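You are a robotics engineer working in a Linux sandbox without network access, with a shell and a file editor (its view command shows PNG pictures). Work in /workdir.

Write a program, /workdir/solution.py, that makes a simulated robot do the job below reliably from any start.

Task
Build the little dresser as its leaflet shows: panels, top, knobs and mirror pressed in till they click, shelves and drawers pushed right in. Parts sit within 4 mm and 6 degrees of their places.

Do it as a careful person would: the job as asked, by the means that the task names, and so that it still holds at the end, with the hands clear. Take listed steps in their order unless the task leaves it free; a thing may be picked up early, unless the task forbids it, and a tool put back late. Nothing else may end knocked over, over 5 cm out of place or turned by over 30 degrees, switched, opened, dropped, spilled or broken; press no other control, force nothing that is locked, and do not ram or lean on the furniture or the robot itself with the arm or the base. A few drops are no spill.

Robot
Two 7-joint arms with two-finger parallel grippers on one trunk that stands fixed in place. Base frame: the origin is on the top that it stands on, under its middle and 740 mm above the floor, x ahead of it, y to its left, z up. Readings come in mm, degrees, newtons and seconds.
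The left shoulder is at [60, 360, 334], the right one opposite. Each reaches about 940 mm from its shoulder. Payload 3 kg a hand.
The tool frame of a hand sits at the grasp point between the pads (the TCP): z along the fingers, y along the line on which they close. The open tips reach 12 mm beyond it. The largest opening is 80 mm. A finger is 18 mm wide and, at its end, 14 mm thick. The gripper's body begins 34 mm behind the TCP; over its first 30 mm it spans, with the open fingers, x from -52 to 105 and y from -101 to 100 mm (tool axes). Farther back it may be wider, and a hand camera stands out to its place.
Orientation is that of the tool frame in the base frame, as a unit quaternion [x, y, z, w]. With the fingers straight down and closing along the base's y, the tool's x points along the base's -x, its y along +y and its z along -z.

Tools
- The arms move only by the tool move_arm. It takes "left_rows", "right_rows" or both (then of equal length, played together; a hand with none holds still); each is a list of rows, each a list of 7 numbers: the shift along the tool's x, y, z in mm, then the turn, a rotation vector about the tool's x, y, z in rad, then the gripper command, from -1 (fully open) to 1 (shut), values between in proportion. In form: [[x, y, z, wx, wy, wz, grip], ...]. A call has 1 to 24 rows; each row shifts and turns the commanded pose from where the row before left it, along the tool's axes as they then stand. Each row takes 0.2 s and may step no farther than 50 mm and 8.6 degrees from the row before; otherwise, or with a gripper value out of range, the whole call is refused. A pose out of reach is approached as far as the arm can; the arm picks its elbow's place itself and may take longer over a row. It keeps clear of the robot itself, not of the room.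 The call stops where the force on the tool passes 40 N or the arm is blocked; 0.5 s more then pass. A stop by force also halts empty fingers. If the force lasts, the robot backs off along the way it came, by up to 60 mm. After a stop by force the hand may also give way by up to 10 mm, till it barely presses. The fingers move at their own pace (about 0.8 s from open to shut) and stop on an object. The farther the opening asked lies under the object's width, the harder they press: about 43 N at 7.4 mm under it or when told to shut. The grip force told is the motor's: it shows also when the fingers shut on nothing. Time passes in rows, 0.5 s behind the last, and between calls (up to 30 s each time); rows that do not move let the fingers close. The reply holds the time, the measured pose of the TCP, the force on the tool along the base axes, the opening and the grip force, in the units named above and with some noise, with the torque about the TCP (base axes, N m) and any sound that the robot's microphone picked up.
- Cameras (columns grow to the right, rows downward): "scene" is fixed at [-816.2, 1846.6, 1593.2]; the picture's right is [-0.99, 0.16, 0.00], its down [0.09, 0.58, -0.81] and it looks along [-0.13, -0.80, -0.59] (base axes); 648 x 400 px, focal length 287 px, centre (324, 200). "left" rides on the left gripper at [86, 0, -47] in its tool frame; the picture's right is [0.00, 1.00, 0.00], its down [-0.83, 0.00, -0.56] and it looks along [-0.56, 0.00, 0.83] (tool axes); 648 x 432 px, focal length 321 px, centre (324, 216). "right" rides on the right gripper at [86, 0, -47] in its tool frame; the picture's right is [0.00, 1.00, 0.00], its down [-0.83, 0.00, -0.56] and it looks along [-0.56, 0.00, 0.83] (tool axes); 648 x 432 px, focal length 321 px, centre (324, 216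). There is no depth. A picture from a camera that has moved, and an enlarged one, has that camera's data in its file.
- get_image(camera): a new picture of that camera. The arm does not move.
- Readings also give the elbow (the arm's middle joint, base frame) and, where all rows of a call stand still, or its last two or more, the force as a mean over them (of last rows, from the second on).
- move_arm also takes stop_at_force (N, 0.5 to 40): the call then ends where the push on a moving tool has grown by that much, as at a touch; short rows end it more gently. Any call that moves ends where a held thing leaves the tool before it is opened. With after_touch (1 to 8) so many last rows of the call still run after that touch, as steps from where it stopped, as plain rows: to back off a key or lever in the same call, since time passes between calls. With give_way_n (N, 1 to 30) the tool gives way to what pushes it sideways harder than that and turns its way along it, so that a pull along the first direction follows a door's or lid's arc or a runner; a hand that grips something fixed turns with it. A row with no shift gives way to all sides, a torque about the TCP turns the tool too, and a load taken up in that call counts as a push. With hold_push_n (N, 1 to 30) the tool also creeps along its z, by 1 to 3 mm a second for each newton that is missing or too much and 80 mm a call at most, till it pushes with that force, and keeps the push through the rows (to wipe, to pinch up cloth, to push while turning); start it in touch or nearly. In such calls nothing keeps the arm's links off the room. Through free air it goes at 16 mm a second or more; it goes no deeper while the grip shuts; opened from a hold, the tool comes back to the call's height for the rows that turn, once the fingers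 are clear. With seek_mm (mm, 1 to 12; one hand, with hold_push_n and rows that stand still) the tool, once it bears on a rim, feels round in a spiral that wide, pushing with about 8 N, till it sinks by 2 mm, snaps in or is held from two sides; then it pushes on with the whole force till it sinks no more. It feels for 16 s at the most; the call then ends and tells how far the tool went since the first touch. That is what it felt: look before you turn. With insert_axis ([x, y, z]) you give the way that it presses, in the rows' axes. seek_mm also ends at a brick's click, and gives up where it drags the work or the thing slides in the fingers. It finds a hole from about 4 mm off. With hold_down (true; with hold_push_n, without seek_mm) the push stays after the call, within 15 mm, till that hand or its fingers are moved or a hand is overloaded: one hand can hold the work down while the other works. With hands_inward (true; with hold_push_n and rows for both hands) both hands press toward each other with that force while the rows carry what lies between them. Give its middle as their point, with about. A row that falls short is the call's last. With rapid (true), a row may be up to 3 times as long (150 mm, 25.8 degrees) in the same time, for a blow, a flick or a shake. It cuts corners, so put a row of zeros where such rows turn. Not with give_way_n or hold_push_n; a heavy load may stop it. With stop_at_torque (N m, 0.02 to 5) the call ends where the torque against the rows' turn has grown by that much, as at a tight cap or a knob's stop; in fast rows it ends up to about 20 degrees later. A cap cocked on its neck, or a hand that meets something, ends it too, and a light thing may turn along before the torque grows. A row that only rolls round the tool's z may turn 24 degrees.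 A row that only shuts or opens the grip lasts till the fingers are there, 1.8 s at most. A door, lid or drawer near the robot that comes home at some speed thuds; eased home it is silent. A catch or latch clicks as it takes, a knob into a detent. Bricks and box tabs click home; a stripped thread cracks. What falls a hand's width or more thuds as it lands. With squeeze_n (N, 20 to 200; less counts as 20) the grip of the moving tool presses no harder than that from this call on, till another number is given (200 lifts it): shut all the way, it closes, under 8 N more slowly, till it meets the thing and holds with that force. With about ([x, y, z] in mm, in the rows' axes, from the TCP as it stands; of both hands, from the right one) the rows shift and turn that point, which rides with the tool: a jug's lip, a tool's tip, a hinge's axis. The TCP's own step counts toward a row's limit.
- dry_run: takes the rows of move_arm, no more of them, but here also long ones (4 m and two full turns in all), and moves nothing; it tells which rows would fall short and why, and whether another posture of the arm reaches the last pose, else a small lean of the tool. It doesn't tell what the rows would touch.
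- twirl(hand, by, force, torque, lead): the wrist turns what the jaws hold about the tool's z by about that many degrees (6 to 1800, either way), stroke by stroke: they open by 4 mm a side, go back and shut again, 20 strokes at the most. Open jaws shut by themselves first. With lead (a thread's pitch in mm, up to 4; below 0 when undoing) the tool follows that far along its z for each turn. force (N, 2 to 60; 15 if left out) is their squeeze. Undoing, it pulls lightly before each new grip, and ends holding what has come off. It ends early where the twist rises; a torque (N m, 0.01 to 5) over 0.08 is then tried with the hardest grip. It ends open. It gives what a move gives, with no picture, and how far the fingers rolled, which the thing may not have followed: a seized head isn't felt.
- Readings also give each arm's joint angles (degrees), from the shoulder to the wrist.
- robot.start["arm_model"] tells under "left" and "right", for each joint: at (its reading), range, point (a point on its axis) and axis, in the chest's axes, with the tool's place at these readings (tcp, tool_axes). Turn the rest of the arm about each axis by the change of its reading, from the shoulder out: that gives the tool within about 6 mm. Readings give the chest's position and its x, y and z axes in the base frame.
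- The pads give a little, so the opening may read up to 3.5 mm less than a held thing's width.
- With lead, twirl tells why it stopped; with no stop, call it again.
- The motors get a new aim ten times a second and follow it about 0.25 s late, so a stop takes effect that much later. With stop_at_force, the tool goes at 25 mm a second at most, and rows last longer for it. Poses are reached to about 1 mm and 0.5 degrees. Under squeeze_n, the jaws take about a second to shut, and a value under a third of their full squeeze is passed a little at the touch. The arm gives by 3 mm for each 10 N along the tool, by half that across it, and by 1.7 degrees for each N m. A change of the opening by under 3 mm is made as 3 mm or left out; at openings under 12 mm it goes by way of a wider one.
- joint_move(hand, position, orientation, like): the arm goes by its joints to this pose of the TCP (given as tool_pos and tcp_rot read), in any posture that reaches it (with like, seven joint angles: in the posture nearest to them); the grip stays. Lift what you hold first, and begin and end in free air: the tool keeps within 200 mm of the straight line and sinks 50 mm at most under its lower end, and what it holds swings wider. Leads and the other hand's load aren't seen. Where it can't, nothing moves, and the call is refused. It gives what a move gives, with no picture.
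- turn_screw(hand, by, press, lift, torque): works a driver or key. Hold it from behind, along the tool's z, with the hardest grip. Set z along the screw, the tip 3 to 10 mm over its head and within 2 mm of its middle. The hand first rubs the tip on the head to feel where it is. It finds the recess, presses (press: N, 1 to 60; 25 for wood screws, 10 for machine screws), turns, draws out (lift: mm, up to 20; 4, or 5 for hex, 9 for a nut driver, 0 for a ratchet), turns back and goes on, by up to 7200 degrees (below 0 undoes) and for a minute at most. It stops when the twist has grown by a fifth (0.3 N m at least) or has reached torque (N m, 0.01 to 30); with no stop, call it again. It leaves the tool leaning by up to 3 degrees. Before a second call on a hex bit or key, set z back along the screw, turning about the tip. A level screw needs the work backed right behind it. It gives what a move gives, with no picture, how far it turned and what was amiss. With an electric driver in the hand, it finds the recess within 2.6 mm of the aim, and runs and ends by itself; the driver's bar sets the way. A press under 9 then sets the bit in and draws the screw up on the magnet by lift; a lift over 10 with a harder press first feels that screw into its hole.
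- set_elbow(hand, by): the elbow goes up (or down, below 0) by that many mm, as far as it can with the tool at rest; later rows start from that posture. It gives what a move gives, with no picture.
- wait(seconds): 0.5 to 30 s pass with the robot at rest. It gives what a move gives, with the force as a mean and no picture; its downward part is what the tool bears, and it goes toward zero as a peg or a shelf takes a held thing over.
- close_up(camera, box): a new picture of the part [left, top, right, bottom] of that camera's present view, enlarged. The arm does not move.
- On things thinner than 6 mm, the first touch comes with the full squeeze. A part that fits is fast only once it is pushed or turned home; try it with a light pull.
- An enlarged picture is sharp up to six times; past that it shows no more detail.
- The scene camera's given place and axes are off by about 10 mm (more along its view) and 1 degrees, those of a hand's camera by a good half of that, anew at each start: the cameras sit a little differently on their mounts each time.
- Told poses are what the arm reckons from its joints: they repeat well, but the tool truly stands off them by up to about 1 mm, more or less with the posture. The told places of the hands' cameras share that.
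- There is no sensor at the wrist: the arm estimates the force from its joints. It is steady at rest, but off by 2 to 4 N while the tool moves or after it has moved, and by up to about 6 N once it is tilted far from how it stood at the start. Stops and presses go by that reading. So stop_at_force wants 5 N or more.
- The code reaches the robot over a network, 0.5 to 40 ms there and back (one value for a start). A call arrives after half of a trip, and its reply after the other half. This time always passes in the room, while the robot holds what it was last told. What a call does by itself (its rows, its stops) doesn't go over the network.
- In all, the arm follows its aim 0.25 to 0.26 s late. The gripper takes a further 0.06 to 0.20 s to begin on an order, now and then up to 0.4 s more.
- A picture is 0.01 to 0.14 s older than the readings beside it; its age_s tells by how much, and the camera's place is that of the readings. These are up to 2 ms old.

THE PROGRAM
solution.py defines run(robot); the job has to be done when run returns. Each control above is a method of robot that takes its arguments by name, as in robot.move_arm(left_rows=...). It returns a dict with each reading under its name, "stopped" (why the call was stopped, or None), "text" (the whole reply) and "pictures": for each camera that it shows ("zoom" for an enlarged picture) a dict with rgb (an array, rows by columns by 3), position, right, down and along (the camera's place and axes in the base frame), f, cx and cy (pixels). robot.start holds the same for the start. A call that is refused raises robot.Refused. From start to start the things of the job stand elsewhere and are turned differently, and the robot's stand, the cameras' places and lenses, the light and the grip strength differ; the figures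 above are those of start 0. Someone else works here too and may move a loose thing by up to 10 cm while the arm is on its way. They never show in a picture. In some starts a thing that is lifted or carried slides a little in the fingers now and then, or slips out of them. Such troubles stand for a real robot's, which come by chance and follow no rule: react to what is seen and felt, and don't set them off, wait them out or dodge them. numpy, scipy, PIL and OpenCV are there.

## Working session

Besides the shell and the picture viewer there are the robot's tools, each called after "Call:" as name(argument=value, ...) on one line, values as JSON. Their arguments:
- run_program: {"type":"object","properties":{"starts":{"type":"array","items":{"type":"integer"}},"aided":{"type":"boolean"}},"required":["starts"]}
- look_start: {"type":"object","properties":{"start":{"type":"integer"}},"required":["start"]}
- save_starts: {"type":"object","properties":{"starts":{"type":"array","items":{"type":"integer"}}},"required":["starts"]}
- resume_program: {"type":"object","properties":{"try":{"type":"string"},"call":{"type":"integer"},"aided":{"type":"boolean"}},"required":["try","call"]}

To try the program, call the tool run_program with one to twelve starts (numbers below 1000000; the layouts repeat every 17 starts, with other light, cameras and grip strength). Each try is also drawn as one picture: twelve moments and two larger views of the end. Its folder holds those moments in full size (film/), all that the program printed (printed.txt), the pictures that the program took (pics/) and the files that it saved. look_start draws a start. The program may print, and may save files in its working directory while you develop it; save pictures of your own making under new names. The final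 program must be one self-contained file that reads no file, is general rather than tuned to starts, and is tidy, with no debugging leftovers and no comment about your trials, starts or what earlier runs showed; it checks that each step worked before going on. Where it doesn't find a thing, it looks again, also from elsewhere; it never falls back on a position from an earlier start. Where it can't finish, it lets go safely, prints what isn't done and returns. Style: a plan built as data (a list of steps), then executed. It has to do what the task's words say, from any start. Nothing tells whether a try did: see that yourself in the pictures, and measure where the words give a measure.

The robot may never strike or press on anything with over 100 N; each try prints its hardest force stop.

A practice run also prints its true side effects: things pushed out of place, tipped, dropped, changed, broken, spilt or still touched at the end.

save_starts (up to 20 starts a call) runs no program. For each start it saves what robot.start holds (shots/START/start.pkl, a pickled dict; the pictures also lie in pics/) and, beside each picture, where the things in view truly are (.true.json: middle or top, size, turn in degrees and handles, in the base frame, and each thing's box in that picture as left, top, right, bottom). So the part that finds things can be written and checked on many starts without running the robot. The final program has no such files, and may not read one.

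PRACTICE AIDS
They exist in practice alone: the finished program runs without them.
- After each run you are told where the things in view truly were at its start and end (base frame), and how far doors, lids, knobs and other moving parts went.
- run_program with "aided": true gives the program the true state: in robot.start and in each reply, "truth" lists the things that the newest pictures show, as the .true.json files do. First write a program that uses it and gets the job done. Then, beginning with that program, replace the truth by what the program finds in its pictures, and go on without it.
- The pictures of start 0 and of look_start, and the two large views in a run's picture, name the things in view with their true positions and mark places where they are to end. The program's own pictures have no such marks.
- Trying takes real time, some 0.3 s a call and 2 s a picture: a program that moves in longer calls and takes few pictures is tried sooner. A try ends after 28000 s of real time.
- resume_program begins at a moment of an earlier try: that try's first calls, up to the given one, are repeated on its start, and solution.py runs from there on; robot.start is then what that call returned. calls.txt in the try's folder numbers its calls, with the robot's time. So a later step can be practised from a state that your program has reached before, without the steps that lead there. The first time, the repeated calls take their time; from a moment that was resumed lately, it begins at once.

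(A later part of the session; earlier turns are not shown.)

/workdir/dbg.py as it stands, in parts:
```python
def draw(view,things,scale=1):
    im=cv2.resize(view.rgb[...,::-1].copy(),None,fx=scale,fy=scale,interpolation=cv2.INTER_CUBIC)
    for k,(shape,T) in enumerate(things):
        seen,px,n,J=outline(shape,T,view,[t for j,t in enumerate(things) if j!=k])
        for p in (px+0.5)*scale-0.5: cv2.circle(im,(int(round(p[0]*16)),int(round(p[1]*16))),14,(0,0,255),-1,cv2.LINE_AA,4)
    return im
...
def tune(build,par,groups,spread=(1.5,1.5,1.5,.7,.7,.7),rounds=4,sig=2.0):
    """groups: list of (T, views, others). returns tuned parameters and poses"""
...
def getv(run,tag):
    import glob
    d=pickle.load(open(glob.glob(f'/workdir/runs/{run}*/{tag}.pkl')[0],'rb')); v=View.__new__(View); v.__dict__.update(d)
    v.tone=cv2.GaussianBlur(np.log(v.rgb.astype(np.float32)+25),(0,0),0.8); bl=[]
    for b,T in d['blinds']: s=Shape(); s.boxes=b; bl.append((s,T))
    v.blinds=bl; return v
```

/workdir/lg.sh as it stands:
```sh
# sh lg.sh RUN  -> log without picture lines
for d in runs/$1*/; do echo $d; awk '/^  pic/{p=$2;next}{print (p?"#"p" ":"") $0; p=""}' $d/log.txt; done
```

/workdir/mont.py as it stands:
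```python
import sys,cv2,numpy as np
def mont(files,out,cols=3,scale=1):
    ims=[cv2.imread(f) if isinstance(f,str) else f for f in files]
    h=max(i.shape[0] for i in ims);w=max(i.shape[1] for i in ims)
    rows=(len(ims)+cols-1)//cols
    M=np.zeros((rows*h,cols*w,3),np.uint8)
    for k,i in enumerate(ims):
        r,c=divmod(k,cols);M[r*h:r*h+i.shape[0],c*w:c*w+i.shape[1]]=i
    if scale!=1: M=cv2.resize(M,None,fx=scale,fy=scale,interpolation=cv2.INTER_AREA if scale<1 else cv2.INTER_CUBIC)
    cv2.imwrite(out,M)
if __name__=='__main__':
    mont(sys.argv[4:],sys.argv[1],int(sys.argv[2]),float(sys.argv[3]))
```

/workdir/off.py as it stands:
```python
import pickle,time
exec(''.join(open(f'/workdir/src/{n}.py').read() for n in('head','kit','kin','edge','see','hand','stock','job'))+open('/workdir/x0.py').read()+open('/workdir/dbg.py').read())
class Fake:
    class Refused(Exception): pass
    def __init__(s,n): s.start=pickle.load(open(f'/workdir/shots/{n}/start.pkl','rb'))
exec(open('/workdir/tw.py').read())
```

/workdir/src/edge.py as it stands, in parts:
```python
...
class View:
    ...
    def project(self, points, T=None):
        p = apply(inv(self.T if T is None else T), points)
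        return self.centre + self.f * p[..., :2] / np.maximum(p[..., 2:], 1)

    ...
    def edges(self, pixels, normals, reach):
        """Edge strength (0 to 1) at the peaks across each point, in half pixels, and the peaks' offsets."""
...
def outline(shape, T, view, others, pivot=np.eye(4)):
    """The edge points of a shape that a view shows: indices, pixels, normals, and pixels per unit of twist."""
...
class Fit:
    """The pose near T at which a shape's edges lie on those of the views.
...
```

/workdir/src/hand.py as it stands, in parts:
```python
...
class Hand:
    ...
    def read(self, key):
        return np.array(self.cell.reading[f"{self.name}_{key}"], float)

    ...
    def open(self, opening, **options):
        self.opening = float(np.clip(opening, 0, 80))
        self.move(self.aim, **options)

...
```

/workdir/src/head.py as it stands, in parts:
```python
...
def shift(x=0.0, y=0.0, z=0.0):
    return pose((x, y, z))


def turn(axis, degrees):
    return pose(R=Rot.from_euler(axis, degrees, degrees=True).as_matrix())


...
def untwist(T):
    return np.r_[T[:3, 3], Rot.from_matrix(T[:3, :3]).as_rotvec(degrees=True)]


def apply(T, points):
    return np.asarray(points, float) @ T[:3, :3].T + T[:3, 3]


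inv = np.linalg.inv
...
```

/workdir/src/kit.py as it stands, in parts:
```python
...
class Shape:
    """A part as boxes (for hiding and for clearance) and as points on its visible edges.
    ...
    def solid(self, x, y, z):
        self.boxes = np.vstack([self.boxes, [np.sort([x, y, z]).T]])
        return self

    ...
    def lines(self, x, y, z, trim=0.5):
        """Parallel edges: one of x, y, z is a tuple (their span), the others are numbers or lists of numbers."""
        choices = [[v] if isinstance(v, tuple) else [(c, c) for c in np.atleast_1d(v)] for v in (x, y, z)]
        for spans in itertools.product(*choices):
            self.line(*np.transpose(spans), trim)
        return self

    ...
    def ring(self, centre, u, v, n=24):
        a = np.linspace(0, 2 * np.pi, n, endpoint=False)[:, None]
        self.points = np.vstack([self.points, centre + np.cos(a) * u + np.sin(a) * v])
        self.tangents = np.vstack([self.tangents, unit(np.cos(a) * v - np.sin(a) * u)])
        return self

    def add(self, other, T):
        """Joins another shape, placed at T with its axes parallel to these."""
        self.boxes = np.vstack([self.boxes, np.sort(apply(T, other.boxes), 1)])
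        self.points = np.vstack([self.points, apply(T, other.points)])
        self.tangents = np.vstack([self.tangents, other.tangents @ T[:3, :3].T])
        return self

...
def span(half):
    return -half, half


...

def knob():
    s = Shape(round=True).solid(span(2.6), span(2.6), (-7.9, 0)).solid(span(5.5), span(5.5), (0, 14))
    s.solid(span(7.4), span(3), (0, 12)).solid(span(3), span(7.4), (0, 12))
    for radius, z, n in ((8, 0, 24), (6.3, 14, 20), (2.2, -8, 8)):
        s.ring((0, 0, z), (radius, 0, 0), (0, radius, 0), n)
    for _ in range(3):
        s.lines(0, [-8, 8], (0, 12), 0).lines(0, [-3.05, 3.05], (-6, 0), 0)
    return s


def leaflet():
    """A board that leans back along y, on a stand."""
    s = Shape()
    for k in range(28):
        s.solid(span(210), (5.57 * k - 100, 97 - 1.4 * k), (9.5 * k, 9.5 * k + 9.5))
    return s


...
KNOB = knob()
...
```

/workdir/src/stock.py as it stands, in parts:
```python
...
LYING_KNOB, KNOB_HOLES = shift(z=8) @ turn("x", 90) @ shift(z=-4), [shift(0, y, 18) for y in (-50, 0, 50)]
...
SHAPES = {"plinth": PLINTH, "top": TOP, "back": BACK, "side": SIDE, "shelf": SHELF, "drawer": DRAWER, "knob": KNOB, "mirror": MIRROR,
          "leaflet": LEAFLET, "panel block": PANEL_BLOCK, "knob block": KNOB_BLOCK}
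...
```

Call:
run_program(starts=[8,0])

```text
start 8: the program ran to its end; ended at 238 s after 237 calls; force stops 0; side effects: none; picture: runs/037_start8/film.png
truly, at the start (base frame, mm): dresser plinth middle [373.0, 94.0, 9.0], turned 28.0 degrees; slide-in shelf middle [465.0, 300.0, 49.0], turned 15.0 degrees; slide-in shelf middle [476.0, 261.0, 49.0], turned 15.0 degrees; little drawer middle [436.0, -121.0, 19.0], turned 177.0 degrees; little drawer middle [229.0, -240.0, 19.0], turned -157.0 degrees; back panel middle [434.0, 419.0, 80.0], turned 15.0 degrees; side panel middle [444.0, 380.0, 80.0], turned -75.0 degrees; side panel middle [455.0, 340.0, 80.0], turned -75.0 degrees; dresser top middle [262.0, 284.0, 14.0], turned -21.0 degrees; drawer knob middle [475.0, -296.0, 8.0], turned 109.0 degrees; round mirror middle [486.0, 221.0, 57.0], turned 15.0 degrees; dresser leaflet middle [628.0, -66.0, 133.0], turned -89.0 degrees; panel block middle [460.0, 320.0, 10.0], turned -75.0 degrees; knob block middle [430.0, -230.0, 9.0], turned -90.0 degrees; dish divider middle [265.0, 495.0, 35.0], turned -180.0 degrees; dish divider middle [265.0, 535.0, 35.0], turned -180.0 degrees
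truly, at the end (base frame, mm): dresser plinth middle [374.0, 95.0, 9.0], turned 28.0 degrees; slide-in shelf middle [466.0, 298.0, 49.0], turned 15.0 degrees; slide-in shelf middle [476.0, 261.0, 49.0], turned 15.0 degrees; little drawer middle [264.0, -89.0, 19.0], turned 149.0 degrees; little drawer middle [436.0, -121.0, 19.0], turned 177.0 degrees; little drawer middle [229.0, -240.0, 19.0], turned -157.0 degrees; back panel middle [353.0, 133.0, 79.0], turned 28.0 degrees; side panel middle [444.0, 379.0, 80.0], turned -75.0 degrees; side panel middle [464.0, 307.0, 81.0], turned -75.0 degrees; dresser top middle [262.0, 284.0, 14.0], turned -21.0 degrees; drawer knob middle [382.0, -291.0, 8.0], turned -75.0 degrees; drawer knob middle [408.0, -192.0, 8.0], turned 178.0 degrees; drawer knob middle [475.0, -296.0, 8.0], turned 109.0 degrees; round mirror middle [486.0, 221.0, 57.0], turned 15.0 degrees
press the left side in: the left hand did not get where it should
press the left side in: the side is not where it was
press the left side in: the side is nowhere to be seen
press the left side in: the side is nowhere to be seen
press the left side in: the side is nowhere to be seen
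press the left side in: the side is nowhere to be seen
press the left side in: the side is nowhere to be seen
FAILED 2

start 0: the program ran to its end; ended at 1055 s after 934 calls; force stops 0; side effects: none; picture: runs/037_start0/film.png
truly, at the start (base frame, mm): dresser plinth middle [429.0, 23.0, 9.0], turned 161.0 degrees; slide-in shelf middle [532.0, 281.0, 49.0], turned 1.0 degrees; slide-in shelf middle [533.0, 240.0, 49.0], turned 1.0 degrees; little drawer middle [414.0, -116.0, 19.0], turned -180.0 degrees; little drawer middle [226.0, -234.0, 19.0], turned -146.0 degrees; back panel middle [530.0, 404.0, 80.0], turned 1.0 degrees; side panel middle [531.0, 363.0, 80.0], turned -89.0 degrees; side panel middle [532.0, 322.0, 80.0], turned -89.0 degrees; dresser top middle [257.0, 296.0, 14.0], turned 28.0 degrees; round mirror middle [533.0, 199.0, 57.0], turned 1.0 degrees; dresser leaflet middle [646.0, -58.0, 133.0], turned -90.0 degrees; panel block middle [532.0, 302.0, 10.0], turned -89.0 degrees; knob block middle [425.0, -219.0, 9.0], turned -72.0 degrees; dish divider middle [265.0, 495.0, 35.0], turned -180.0 degrees; dish divider middle [265.0, 535.0, 35.0], turned -180.0 degrees; dish divider middle [265.0, 575.0, 35.0], turned -180.0 degrees
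truly, at the end (base frame, mm): dresser plinth middle [354.0, 118.0, 9.0], turned 90.0 degrees; slide-in shelf middle [357.0, 118.0, 100.0], turned 90.0 degrees; slide-in shelf middle [356.0, 118.0, 58.0], turned 90.0 degrees; little drawer middle [361.0, 119.0, 79.0], turned 90.0 degrees; little drawer middle [361.0, 118.0, 37.0], turned 90.0 degrees; little drawer middle [362.0, 119.0, 121.0], turned 90.0 degrees; back panel middle [310.0, 118.0, 79.0], turned -90.0 degrees; side panel middle [357.0, 177.0, 79.0], turned 91.0 degrees; side panel middle [357.0, 59.0, 79.0], turned -89.0 degrees; dresser top middle [354.0, 118.0, 154.0], turned 90.0 degrees; drawer knob middle [409.0, 119.0, 79.0], turned -90.0 degrees; drawer knob middle [409.0, 119.0, 37.0], turned 95.0 degrees; drawer knob middle [410.0, 119.0, 121.0], turned -90.0 degrees; round mirror middle [330.0, 118.0, 206.0], turned -90.0 degrees
push drawer 3 in: the plinth is not where it was
REFUSED joint_move it found no way there; nothing moved {'hand': 'left', 'position': [289.52, 360.15, 638.84], 'orientation': [0.99, 0.17, 0.04, 0.01], 'like': [0.0, -50.0, 0.0, 115.0, 0.0, 110.0, -161.0]} [[10.0, -18.0, 4.0, 121.0, 8.0, 95.0, -160.0], [1.0, -50.0, -0.0, 115.0, -0.0, 110.0, 56.0]]
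REFUSED joint_move it found no way there; nothing moved {'hand': 'left', 'position': [289.53, 360.17, 638.84], 'orientation': [1.0, -0.03, 0.04, -0.0], 'like': [0.0, -50.0, 0.0, 115.0, 0.0, 110.0, -182.9]} [[19.0, -18.0, 6.0, 120.0, -4.0, 98.0, -183.0], [-1.0, -50.0, 0.0, 115.0, 0.0, 110.0, 70.0]]
```

```bash
cd /workdir; sh lg.sh 037_start8 | sed -n '/== 2/,$p' | cut -c1-260 | head -40; sh lg.sh 037_start0 | grep -v "^  press\|^knob?" | sed -n '/== 5/,$p' | sed 's/stopped in row.*line//' | cut -c1-150
```

```text
== 2 press the left side in
carry side left 4.12 [0.0 0.0 116.0 0.0 180.0 0.0] False
#31 measure panel block 0.75 [0.1 0.0 0.2 -0.1 0.0 0.1]
in block 0.77 [-0.3 0.0 -0.1 0.0 0.1 -0.0]
grip side left 4.70 [0.3 -0.7 0.0 -0.3 0.3 0.0]
  STOP 143.40 stopped in row 4 (left hand): the held thing left the tool; the commanded pose is now the measured one None [2.5 -23.2 0.6 150.0 0.1 53.5 18.0] [454.4 339.3 285.5 23.5 -178.1 -0.4] [-0.7 -0.2 0.0]
TROUBLE the left hand did not get where it should
LOST side 0.00 ['heard: snap']
TROUBLE the side is not where it was
#39 TROUBLE the side is nowhere to be seen
#47 TROUBLE the side is nowhere to be seen
#55 TROUBLE the side is nowhere to be seen
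#63 TROUBLE the side is nowhere to be seen
#71 TROUBLE the side is nowhere to be seen
done 2 False clock 234.20 cpu 7.10
== 5 stand the dresser where there is room
carry plinth right 6.07 [-0.0 24.0 168.0 -127.3 -127.3 -0.0] [360.0 120.0 0.0 0.0 0.0 90.0]
#43 measure plinth 0.85 [0.3 0.2 0.3 0.0 -0.0 -0.1]
grip plinth right 45.90 [0.2 -0.3 0.5 0.0 -0.2 -0.3]
#44 in hand plinth 0.81 [-0.1 0.3 -0.1 0.0 -0.0 0.2]
set down [-0.9 0.7 0.7 0.1 0.2 -0.2]
#45 measure plinth 0.82 [-0.1 0.6 0.5 -0.0 -0.1 -0.3]
done 5 True clock 280.50 cpu 10.87
== 6 lay it on its back
#46 measure plinth 0.86 [-0.2 -0.3 -0.2 -0.0 0.1 0.0]
grip plinth right 45.80 [0.4 0.0 -0.1 -0.2 -0.1 -0.2]
tipped [-2.0 -0.9 -2.9]
#47 measure plinth 0.81 [-0.2 -0.3 -0.2 -0.0 -0.0 -0.1]
done 6 True clock 326.40 cpu 2.44
== 7 slide shelf 1 in
carry shelf right 4.01 [0.0 0.0 82.0 0.0 180.0 0.0] False
#48 measure panel block 0.80 [-0.2 0.5 0.2 -0.1 0.0 -0.0]
in block 0.82 [0.0 -0.0 0.0 -0.0 -0.0 -0.1]
grip shelf right 3.50 [-0.4 -0.3 -0.7 -0.2 -0.1 0.0]
#49 measure plinth 0.79 [0.8 0.3 0.1 -0.1 -0.1 0.0]
#50 in hand shelf 0.82 [-0.5 0.1 0.5 -0.1 0.2 0.1]
#51 in hand shelf 0.81 [-0.4 -0.0 0.6 0.0 0.2 -0.1]
measure plinth 0.78 [-0.1 0.1 0.0 -0.1 -0.0 -0.0]
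entered True 82.38 [0.9 -0.6 -0.7]
in -1.82 []
done 7 True clock 372.90 cpu 1.78
== 8 slide shelf 2 in
carry shelf right 3.55 [0.0 0.0 82.0 0.0 180.0 0.0] False
#52 measure panel block 0.77 [0.0 -0.2 -0.0 0.0 -0.0 -0.0]
in block 0.79 [0.1 0.0 0.1 0.0 -0.0 -0.0]
grip shelf right 3.40 [0.2 -0.7 0.4 -0.0 0.0 -0.2]
#53 measure plinth 0.74 [0.3 0.1 0.1 -0.0 0.0 0.0]
#54 in hand shelf 0.79 [-0.5 0.2 0.7 -0.1 0.3 0.1]
#55 in hand shelf 0.81 [-0.3 0.0 0.5 -0.1 0.2 -0.0]
measure plinth 0.69 [-0.0 0.1 0.3 0.0 0.0 -0.0]
entered True 82.64 [1.1 -0.5 1.8]
in -2.16 []
done 8 True clock 413.50 cpu 1.74
== 9 push drawer 1 in
carry drawer right 5.57 [50.0 28.0 -44.0 100.8 100.8 -41.8] [430.8 16.0 88.9 -0.0 -0.0 -150.0]
#56 measure drawer 0.86 [-0.3 -0.1 -0.1 0.0 -0.0 0.0]
grip drawer right 2.50 [0.2 0.5 0.7 0.2 0.1 -0.3]
#57 in hand drawer 0.86 [-0.0 0.2 -0.1 -0.1 0.3 0.0]
set down [0.8 -0.4 0.4 0.2 0.1 0.1]
#58 measure drawer 0.76 [0.8 0.4 0.2 0.0 -0.0 0.3]
carry drawer right 4.10 [0.0 18.5 5.0 0.0 180.0 0.0] False
#59 measure drawer 0.83 [-0.2 -0.5 0.2 -0.0 0.0 -0.3]
grip drawer right 36.70 [0.5 0.2 0.5 0.1 -0.1 -0.3]
#60 measure plinth 0.74 [-0.0 -0.2 0.1 -0.0 0.0 -0.1]
#61 in hand drawer 0.82 [-0.2 0.2 0.1 0.0 -0.1 0.3]
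#62 in hand drawer 0.84 [0.0 0.0 -0.0 0.1 0.1 0.0]
measure plinth 0.72 [0.1 -0.0 -0.1 -0.0 0.0 -0.0]
entered True 77.56 [-0.8 -1.4 -0.3]
in 10.14 []
#63 measure plinth 0.61 [-0.0 0.0 -0.2 0.0 0.0 0.0]
pushed 0.35 []
done 9 True clock 491.90 cpu 7.37
== 10 push drawer 2 in
carry drawer right 5.74 [50.0 28.0 -32.0 96.2 96.2 -46.9] [301.5 -60.0 88.9 -0.0 -0.0 -90.0]
#64 measure drawer 0.81 [-0.7 1.0 -0.1 0.0 -0.0 0.0]
grip drawer right 2.50 [0.7 -0.2 -0.3 0.0 -0.0 0.0]
#65 in hand drawer 0.82 [0.1 0.1 0.2 -0.0 0.0 0.2]
set down [0.2 0.4 0.0 0.1 0.0 0.2]
#66 measure drawer 0.77 [0.9 0.1 0.5 0.0 -0.0 0.4]
carry drawer left 5.12 [0.0 18.5 5.0 0.0 180.0 0.0] False
#67 measure drawer 0.78 [-0.6 -0.1 -0.1 0.0 -0.0 -0.0]
grip drawer left 36.70 [-0.1 -0.6 0.1 -0.1 -0.0 0.0]
#68 measure plinth 0.71 [-0.2 -0.3 -0.3 -0.0 0.0 -0.1]
#69 in hand drawer 0.78 [-0.1 -0.3 0.5 -0.4 -0.1 0.1]
#70 in hand drawer 0.75 [-0.0 -0.0 0.1 0.0 -0.1 -0.0]
measure plinth 0.61 [-0.0 -0.1 -0.5 -0.0 0.0 0.0]
entered True 78.55 [0.4 0.5 0.7]
in 10.85 []
#71 measure plinth 0.65 [-0.3 0.2 0.6 0.0 0.0 0.1]
  STOP 573.80 stopped in row 7 (right hand): the force on the tool changed by as much as was asked; the commanded pose now lies on the row's lin 8 [56
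pushed 0.40 []
done 10 True clock 576.80 cpu 6.06
== 11 push drawer 3 in
carry drawer left 6.91 [-50.0 28.0 -34.0 100.8 100.8 -41.8] [222.1 -144.8 88.9 0.0 0.0 -75.0]
#72 measure drawer 0.80 [-0.1 0.1 -0.2 -0.0 0.0 0.1]
grip drawer left 2.50 [0.3 -0.0 0.3 -0.0 0.0 0.1]
#73 in hand drawer 0.78 [-0.7 -0.1 0.1 -0.0 0.3 -0.1]
set down [0.2 -0.4 -0.2 0.3 0.1 -0.0]
#74 measure drawer 0.79 [0.1 0.1 -0.1 0.0 -0.0 -0.2]
carry drawer left 6.01 [0.0 18.5 5.0 180.0 0.0 0.0] False
#75 measure drawer 0.74 [0.5 -0.3 0.1 -0.0 0.0 0.0]
grip drawer left 36.70 [0.1 0.3 0.2 -0.2 0.2 -0.0]
#76 measure plinth 0.61 [-0.6 -0.6 0.1 0.1 -0.0 -0.1]
#77 in hand drawer 0.77 [-0.5 -0.3 0.0 0.3 -0.1 -0.1]
#78 in hand drawer 0.76 [0.0 -0.1 -0.0 -0.0 0.0 -0.0]
measure plinth 0.55 [0.2 -0.2 -0.1 0.0 -0.0 0.1]
entered True 78.46 [0.6 2.1 2.4]
in 10.04 []
#79 measure plinth 0.48 [1.2 0.8 0.3 0.0 0.0 1.0]
measure plinth 0.48 [1.2 0.8 0.3 0.0 0.0 1.0]
TROUBLE the plinth is not where it was
#81 again plinth 0.52 [413.1 118.4 54.0 -69.3 -69.2 69.2]
#82 again plinth 0.39 [293.7 119.2 54.0 -69.1 69.6 -69.6]
#84 again plinth 0.52 [413.1 118.8 54.0 -69.3 -69.2 69.2]
#85 again plinth 0.37 [293.2 118.9 54.0 -69.2 69.3 -69.3]
#87 again plinth 0.56 [413.3 119.5 54.0 -69.3 -69.3 69.3]
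#88 measure plinth 0.66 [0.1 -0.1 -0.1 -0.0 0.0 -0.1]
pushed 0.50 []
done 11 True clock 720.50 cpu 34.92
== 12 press knob 1 in
carry knob right 3.92 [0.0 0.0 15.0 0.0 180.0 0.0] False
#89 measure knob block 0.65 [0.1 -0.2 0.0 -0.0 0.0 -0.1]
in block 0.64 [-0.3 0.0 -0.1 0.0 -0.0 -0.0]
grip knob right 14.60 [0.0 0.2 -0.1 0.1 0.1 0.1]
#90 measure plinth 0.58 [-0.3 -0.0 0.1 -0.0 -0.1 -0.1]
#91 in hand knob 0.67 [0.8 0.3 0.7 -0.0 -0.5 -0.0]
#92 in hand knob 0.74 [-3.5 -0.0 2.4 0.0 -2.2 -0.0]
measure plinth 0.53 [0.0 0.2 0.1 0.0 -0.0 0.1]
entered True 2.21 [1.0 -2.1 -0.5]
in -1.88 ['heard: snap']
done 12 True clock 756.90 cpu 7.28
== 13 press knob 2 in
carry knob left 10.61 [-5.0 6.5 4.0 90.0 0.0 0.0] [362.0 -76.5 8.0 87.8 -23.5 -23.5]
#93 measure knob 0.74 [-0.5 0.1 -0.0 -0.0 0.0 0.7]
grip knob left 21.40 [-0.9 -0.3 0.4 -0.2 -0.0 0.3]
#94 in hand knob 0.74 [-0.6 0.3 0.4 -0.2 -0.1 0.2]
set down [-0.2 -0.5 -0.2 -0.3 0.2 -0.1]
#95 knob now 0.67 [2.6 -0.0 0.3 0.0 -0.1 -0.0]
measure knob 0.72 [-0.1 0.1 -0.2 0.0 0.0 0.2]
carry knob left 6.14 [0.0 8.2 14.3 100.8 100.8 -41.8] False
#96 measure knob 0.48 [-0.7 0.4 -0.0 -0.0 0.0 -0.2]
grip knob left 14.60 [0.0 -0.0 0.7 -0.1 0.1 0.1]
#97 measure plinth 0.57 [-0.2 -0.1 -0.0 0.0 -0.0 0.4]
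#98 in hand knob 0.74 [-1.8 -0.3 0.7 0.1 -0.5 -0.0]
#99 in hand knob 0.80 [-0.5 -0.0 0.4 0.0 -0.0 -0.0]
measure plinth 0.58 [0.3 0.0 0.0 0.0 0.0 0.2]
  STOP 821.70  8 [20.2 14.3 10.1 134.9 20.0 71.5 -162.1] [344.0 118.8 127.4 166.4 0.7 -67.7] [2.0 0.8 4.4]
entered False 8.26 [2.0 0.8 4.4]
#100 in hand knob 0.80 [-0.2 0.0 0.2 0.0 0.1 -0.0]
measure plinth 0.64 [0.8 -0.1 0.0 -0.0 0.0 -0.1]
  STOP 829.90  8 [19.8 14.7 10.4 134.4 19.6 72.0 -162.1] [346.0 119.0 127.3 166.4 0.4 -68.1] [0.6 0.1 4.9]
entered False 8.19 [0.6 0.1 4.9]
  STOP 837.80 stopped in row 2 (left hand): it sank and bears again, or is held from two sides; the commanded pose is now the measured one None [19.5 
  TEXT 837.80 ['the left tool went since the first touch: [-4.1, 0.7, -6.2]']
seek 1.89 stopped in row 2 (left hand): it sank and bears again, or is held from two sides; the commanded pose is now the measured one
in 1.89 []
#101 measure plinth 0.55 [-0.9 0.2 0.1 0.0 0.0 -0.5]
pushed 0.96 ['heard: snap']
done 13 True clock 858.90 cpu 9.01
== 14 press knob 3 in
carry knob right 11.07 [4.8 6.5 2.7 15.7 -119.3 119.3] [483.5 -78.0 8.0 80.9 -46.7 -46.7]
#102 measure knob 0.72 [0.1 0.6 -0.0 0.0 -0.0 0.0]
grip knob right 21.60 [-0.1 0.3 -0.2 0.1 -0.1 0.0]
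#103 in hand knob 0.69 [-0.9 -0.3 0.7 0.1 -0.3 -0.1]
set down [-0.1 -0.3 -0.4 0.3 0.3 -0.2]
#104 knob now 0.72 [0.6 -0.0 0.3 0.0 -0.2 -0.0]
measure knob 0.72 [0.0 -0.0 -0.0 -0.0 0.0 0.0]
carry knob left 6.92 [0.0 8.2 14.3 100.8 100.8 -41.8] False
#105 measure knob 0.50 [-0.2 -0.0 -0.0 -0.0 0.0 -0.3]
grip knob left 14.60 [-0.7 -0.5 0.7 0.3 -0.0 0.0]
#106 measure plinth 0.59 [0.8 -0.7 -0.1 -0.0 -0.0 0.1]
#107 in hand knob 0.72 [-2.0 -0.3 1.3 0.2 -0.5 -0.1]
#108 in hand knob 0.71 [-0.8 -0.1 0.6 0.0 0.2 -0.0]
measure plinth 0.56 [-0.0 0.7 -0.1 -0.1 0.1 -0.0]
  STOP 924.80  8 [38.0 13.9 12.0 135.0 -9.2 76.1 -183.2] [296.8 109.7 127.8 -129.3 74.5 53.2] [1.2 1.5 2.4]
entered False 7.93 [1.2 1.5 2.4]
#109 in hand knob 0.78 [-0.4 0.0 0.2 0.0 -0.0 -0.0]
measure plinth 0.55 [-0.7 0.6 0.3 0.1 -0.0 0.7]
  STOP 933.40  8 [37.3 14.0 12.4 134.8 -9.1 76.2 -183.0] [297.7 110.2 127.7 -129.6 74.1 53.6] [2.1 2.1 3.0]
entered False 7.71 [2.1 2.1 3.0]
  STOP 938.70 stopped in row 2 (left hand): it sank and bears again, or is held from two sides; the commanded pose is now the measured one None [37.0 
  TEXT 938.70 ['the left tool went since the first touch: [-1.1, 3.5, -6.7]']
seek 1.31 stopped in row 2 (left hand): it sank and bears again, or is held from two sides; the commanded pose is now the measured one
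in 1.41 []
#110 measure plinth 0.63 [-1.3 -0.9 -0.0 -0.1 0.0 -0.7]
pushed 0.63 ['heard: snap']
done 14 True clock 961.40 cpu 7.48
== 15 put back what was in the way
done 15 True clock 961.40 cpu 0.24
== 16 stand the dresser up
#111 measure plinth 0.84 [-0.3 -0.6 -0.3 0.0 -0.0 0.1]
grip plinth right 45.80 [-0.3 0.7 -0.6 0.1 0.0 -0.4]
tipped [-2.1 -4.7 6.3]
#112 measure plinth 0.88 [-4.5 -1.0 0.0 0.0 0.0 -0.2]
done 16 True clock 1007.80 cpu 3.57
== 17 press the mirror in
carry mirror right 3.90 [0.0 0.0 72.0 180.0 0.0 0.0] False
#113 measure panel block 0.81 [-0.1 -0.4 0.1 0.0 0.0 -0.1]
in block 0.82 [0.1 0.0 0.0 0.1 0.0 -0.2]
grip mirror right 5.60 [0.3 0.1 0.3 0.1 -0.3 -0.2]
#114 measure plinth 0.84 [0.3 0.4 0.3 -0.0 -0.0 -0.1]
#115 in hand mirror 0.91 [-0.5 0.1 -0.1 0.4 -0.2 0.5]
#116 in hand mirror 0.90 [-0.1 0.0 -0.3 0.1 -0.2 0.1]
measure plinth 0.80 [-0.1 -0.0 0.2 0.0 -0.0 -0.0]
entered True 6.83 [0.8 0.8 -0.8]
in 0.33 ['heard: snap']
done 17 True clock 1050.80 cpu 1.91
== 18 stand clear
done 18 True clock 1055.20 cpu 0.33
```

```bash
cd /workdir && cat > ov.py <<'E'
# python3 ov.py RUN cols scale N[:names]...  -> overlay of the model as it was before each picture's fit (or after, with +)
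exec(open('off.py').read())
import sys
from mont import mont
ims=[]
for a in sys.argv[4:]:
    n,*names=a.split(':'); v=getv(sys.argv[1],f'v{int(n):03d}')
    things=[(SHAPES[m],T) for m,T in v.model if m!='leaflet' and m in SHAPES]
    ims.append(v.rgb[...,::-1].copy() if names==['raw'] else draw(v,things))
mont(ims,'pics/m1.png',int(sys.argv[2]),float(sys.argv[3]))
E
python3 ov.py 037_start0 2 1 79 91 98 100
```

```text
(no output)
```

View /workdir/pics/m1.png

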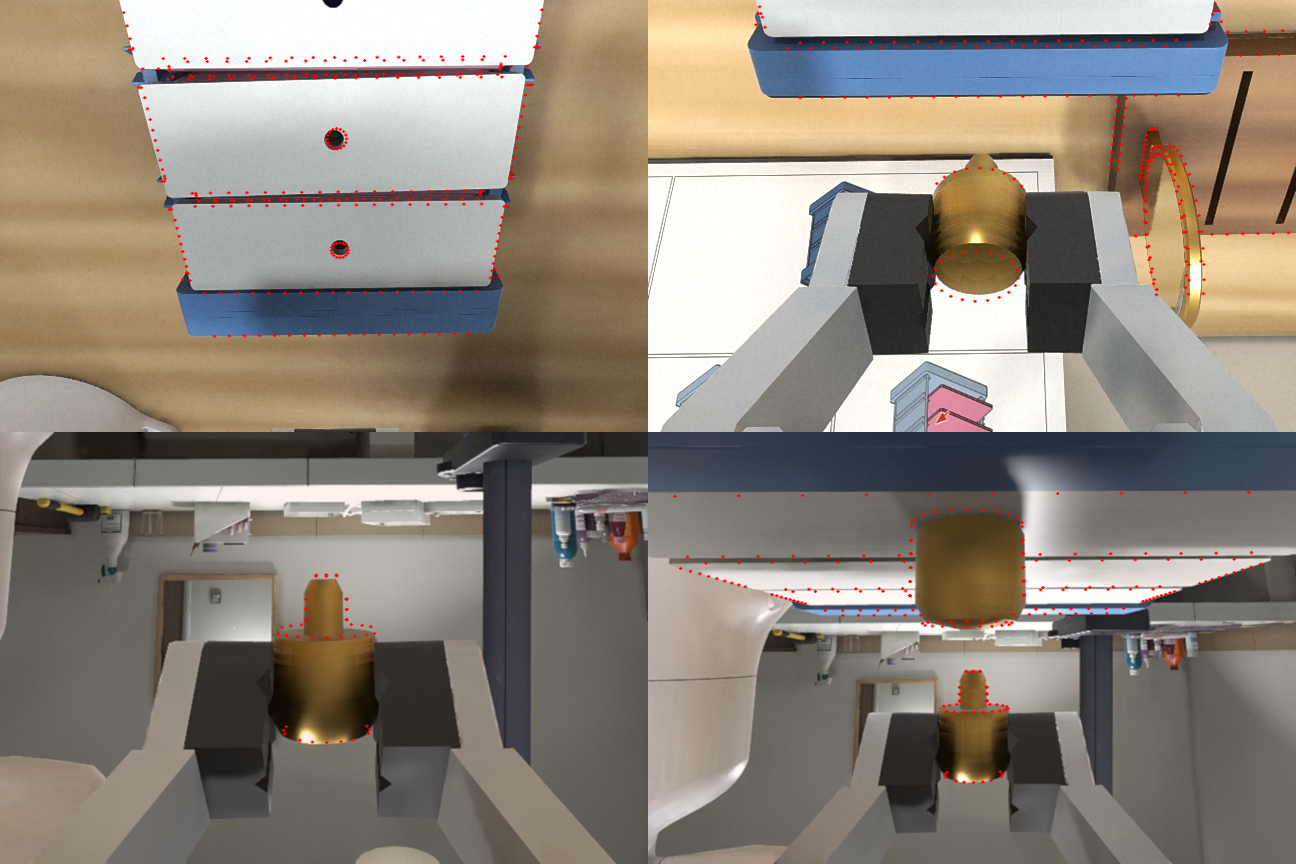

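```bash
cd /workdir && python3 ov.py 037_start0 3 0.66 89:raw 93:raw 95:raw 96 104:raw 105 && sed -n 1,60p src/kit.py
```

```text
# ---------------------------------------------------------------- the parts
# Each part goes into its seat along its own -z. The dresser's frame is the plinth's: y to the back, z up.

class Shape:
    """A part as boxes (for hiding and for clearance) and as points on its visible edges.

    A round part is turned about its z; its edges are those seen from the side of its x."""

    def __init__(self, round=False):
        self.round = round
        self.boxes, self.points, self.tangents = np.empty((0, 2, 3)), np.empty((0, 3)), np.empty((0, 3))

    def solid(self, x, y, z):
        self.boxes = np.vstack([self.boxes, [np.sort([x, y, z]).T]])
        return self

    def line(self, a, b, trim=0.5):
        a, b = np.array(a, float), np.array(b, float)
        length = np.linalg.norm(b - a)
        n = int(np.clip(1.6 * np.sqrt(length), 2, 30))
        along = np.linspace(trim, length - trim, n + 2)[1:-1, None]
        self.points = np.vstack([self.points, a + along * unit(b - a)])
        self.tangents = np.vstack([self.tangents, np.tile(unit(b - a), (n, 1))])
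        return self

    def lines(self, x, y, z, trim=0.5):
        """Parallel edges: one of x, y, z is a tuple (their span), the others are numbers or lists of numbers."""
        choices = [[v] if isinstance(v, tuple) else [(c, c) for c in np.atleast_1d(v)] for v in (x, y, z)]
        for spans in itertools.product(*choices):
            self.line(*np.transpose(spans), trim)
        return self

    def frame(self, x, y, z, trim=0.5):
        """The sides of rectangles: two of x, y, z are tuples."""
        for k in [k for k, v in enumerate((x, y, z)) if isinstance(v, tuple)]:
            self.lines(*[list(v) if i == k else v for i, v in enumerate((x, y, z))], trim)
        return self

    def ring(self, centre, u, v, n=24):
        a = np.linspace(0, 2 * np.pi, n, endpoint=False)[:, None]
        self.points = np.vstack([self.points, centre + np.cos(a) * u + np.sin(a) * v])
        self.tangents = np.vstack([self.tangents, unit(np.cos(a) * v - np.sin(a) * u)])
        return self

    def add(self, other, T):
        """Joins another shape, placed at T with its axes parallel to these."""
        self.boxes = np.vstack([self.boxes, np.sort(apply(T, other.boxes), 1)])
        self.points = np.vstack([self.points, apply(T, other.points)])
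        self.tangents = np.vstack([self.tangents, other.tangents @ T[:3, :3].T])
        return self

    def skin(self, spacing):
        """Points on the faces of the boxes."""
        out = []
        for lo, hi in self.boxes:
            grid = np.array(list(itertools.product(*[np.linspace(a, b, 1 + int(np.ceil((b - a) / spacing))) for a, b in zip(lo, hi)])))
            out.append(grid[(np.isclose(grid, lo) | np.isclose(grid, hi)).any(1)])
        return np.vstack(out)
```

View /workdir/pics/m1.png

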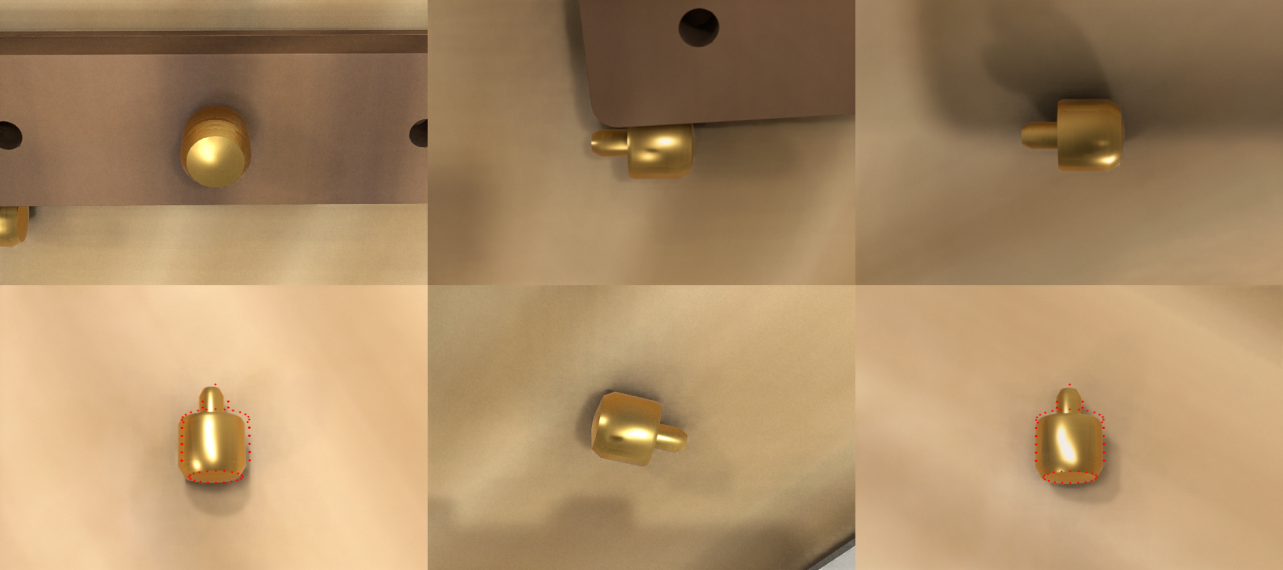

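```bash
cd /workdir && cat > t6.py <<'E'
exec(open('off.py').read())
def build(r,r0,r2,h,p,tip,L):
    s = Shape().solid(span(2.6), span(2.6), (-7.7, 0)).solid(span(5.3), span(5.3), (0, 13.5))
    s.solid(span(7), span(3), (0.3, 12)).solid(span(3), span(7), (0.3, 12))
    for radius, z, n in ((r0, 0, 24), (r2, h, 24), (tip, -L, 12)): s.ring((0, 0, z), (radius, 0, 0), (0, radius, 0), n)
    for _ in range(3): s.lines(0, [-r, r], (1, 11.5), 0).lines(0, [-p, p], (-5, 0), 0)
    return s
G=[]
for n in (95,96,104,105,98,107,91,89):
    v=getv('037_start0',f'v{n:03d}'); ks=[T for m,T in v.model if m=='knob']
    T=min(ks,key=lambda T:np.linalg.norm(v.project(T[None,:3,3])[0]-v.size/2))
    if n in(95,104): T=Fit(KNOB,T,[v],(2,2,0,0,0,3),(),inv(LYING_KNOB)).T
    T=T@turn('z',np.degrees(np.arctan2(*apply(inv(T),v.T[:3,3])[1::-1]))); G.append((T,[v],[]))
for g in (G[:4],G[4:7],G):
    S,Ts=tune(build,dict(r=8,r0=7.5,r2=6.3,h=14,p=3,tip=2,L=8),g,(.25,.8,.8,1,.5,0),5,1)
    print([untwist(inv(a[0])@b)[:3] for a,b in zip(g,Ts)])
from mont import mont
mont([draw(g[1][0],[(S,T)]) for g,T in zip(G,Ts)][2:],'pics/m1.png',3,0.66)
E
python3 t6.py
```

```text
r=7.88±0.02 r0=7.46±0.07 r2=6.43±0.06 h=13.49±0.04 p=2.92±0.02 tip=1.91±0.23 L=8.03±0.07 score 0.84
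[array([ 0.32,  0.02, -0.05]), array([-0.42,  0.97,  0.39]), array([1.1 , 0.02, 0.21]), array([-0.88,  0.24,  0.45])]
r=8.00±1.00 r0=7.47±0.08 r2=6.44±0.04 h=13.43±0.05 p=2.89±0.03 tip=0.35±0.45 L=7.98±0.05 score 0.91
[array([0.23, 0.4 , 0.57]), array([-0.51,  0.41,  0.33]), array([ 0.38, -0.26, -0.42])]
r=7.88±0.02 r0=7.49±0.04 r2=6.45±0.03 h=13.48±0.03 p=2.91±0.02 tip=1.88±0.18 L=8.01±0.04 score 0.85
[array([ 0.47,  0.03, -0.05]), array([-0.44,  0.97,  0.39]), array([1.2 , 0.03, 0.22]), array([-0.92,  0.25,  0.44]), array([-0.2 ,  0.4 ,  0.63]), array([-0.99,  0.41,  0.4 ]), array([ 0.21, -0.27, -0.58]), array([ 0.94, -0.06,  0.63])]
```

View /workdir/pics/m1.png

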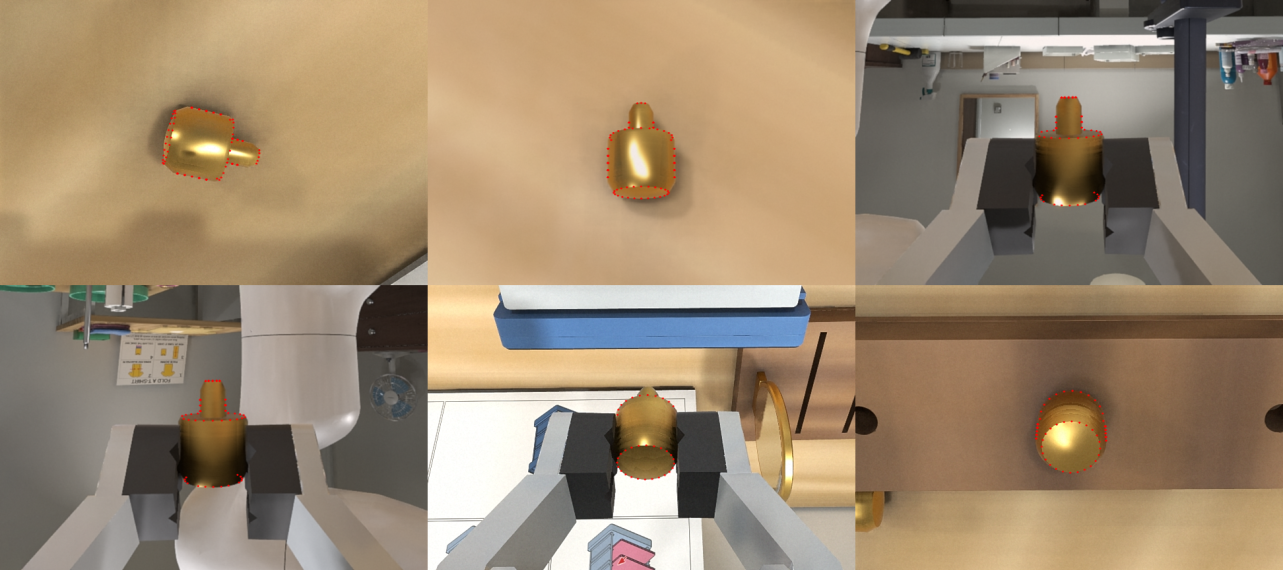

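```bash
cd /workdir && python3 - <<'E'
s=open('src/kit.py').read()
a=s.index("def knob():"); b=s.index("def leaflet")
s=s[:a]+'''def knob():
    s = Shape(round=True).solid(span(2.6), span(2.6), (-7.7, 0)).solid(span(5.3), span(5.3), (0, 13.5))
    s.solid(span(7.2), span(3), (0.3, 12)).solid(span(3), span(7.2), (0.3, 12))
    for radius, z, n in ((7.5, 0, 24), (6.45, 13.5, 24), (1.9, -8, 12)):
        s.ring((0, 0, z), (radius, 0, 0), (0, radius, 0), n)
    for _ in range(3):
        s.lines(0, [-7.9, 7.9], (1, 11.5), 0).lines(0, [-2.9, 2.9], (-5, 0), 0)
    return s


'''+s[b:]
open('src/kit.py','w').write(s)
E
cat > t6.py <<'E'
exec(open('off.py').read())
from mont import mont
ims=[]
for n in (63,76,88,90,97,99,101,110):
    v=getv('037_start0',f'v{n:03d}'); P=[T for m,T in v.model if m=='plinth'][0]
    ts=[(m,inv(P)@T) for m,T in v.model if m in SHAPES and m!='leaflet']; ts=[(m,T) for m,T in ts if abs(T[0,3])<62 and -56<T[1,3]<50 and -1<T[2,3]<170]
    S=Shape(); ids=[]
    for m,T in ts: S.add(SHAPES[m],T); ids+=[m]*len(SHAPES[m].points)
    f=Fit(S,P,[v],(1,1,.3,.1,.1,.5),(),inv(P)@shift(*P[:3,3])); ids=np.array(ids)
    seen,px,nr,J=outline(S,f.T,v,()); s,at=v.edges(px,nr,5); m=(s*np.exp(-.5*(at/1.05)**2)).max(1)
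    print(n,round(f.score,2),{k:(int((ids[seen]==k).sum()),round(float(m[ids[seen]==k].mean()),2)) for k in map(str,set(ids[seen]))})
    im=v.rgb[...,::-1].copy()
    for p,x in zip(px,m): cv2.circle(im,tuple(np.rint(p).astype(int).tolist()),1,(0,200,0) if x>.4 else (0,0,255),-1)
    ims.append(im)
mont([ims[k] for k in (0,2,3,6)],'pics/m1.png',2,1)
E
python3 t6.py
```

```text
63 0.61 {'drawer': (77, 0.29), 'back': (38, 0.9), 'plinth': (51, 0.26), 'shelf': (98, 0.47), 'top': (69, 0.83), 'side': (215, 0.74)}
76 0.38 {'drawer': (204, 0.21), 'back': (42, 0.5), 'plinth': (69, 0.87), 'shelf': (95, 0.25), 'top': (46, 0.32), 'side': (177, 0.43)}
88 0.66 {'drawer': (230, 0.46), 'plinth': (14, 0.85), 'shelf': (18, 0.88), 'top': (241, 0.84), 'side': (37, 0.57)}
90 0.58 {'plinth': (38, 0.93), 'shelf': (42, 0.54), 'side': (36, 0.68), 'drawer': (228, 0.5)}
97 0.58 {'top': (36, 0.77), 'knob': (55, 0.43), 'side': (4, 0.73), 'drawer': (141, 0.59)}
99 0.62 {'plinth': (10, 0.53), 'top': (25, 0.65), 'knob': (63, 0.42), 'drawer': (88, 0.76)}
101 0.56 {'knob': (119, 0.54), 'drawer': (207, 0.48), 'plinth': (38, 0.85), 'shelf': (40, 0.5), 'top': (18, 0.97), 'side': (42, 0.63)}
110 0.63 {'knob': (170, 0.54), 'drawer': (187, 0.53), 'plinth': (35, 0.77), 'shelf': (34, 0.67), 'top': (236, 0.71), 'side': (43, 0.77)}
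```

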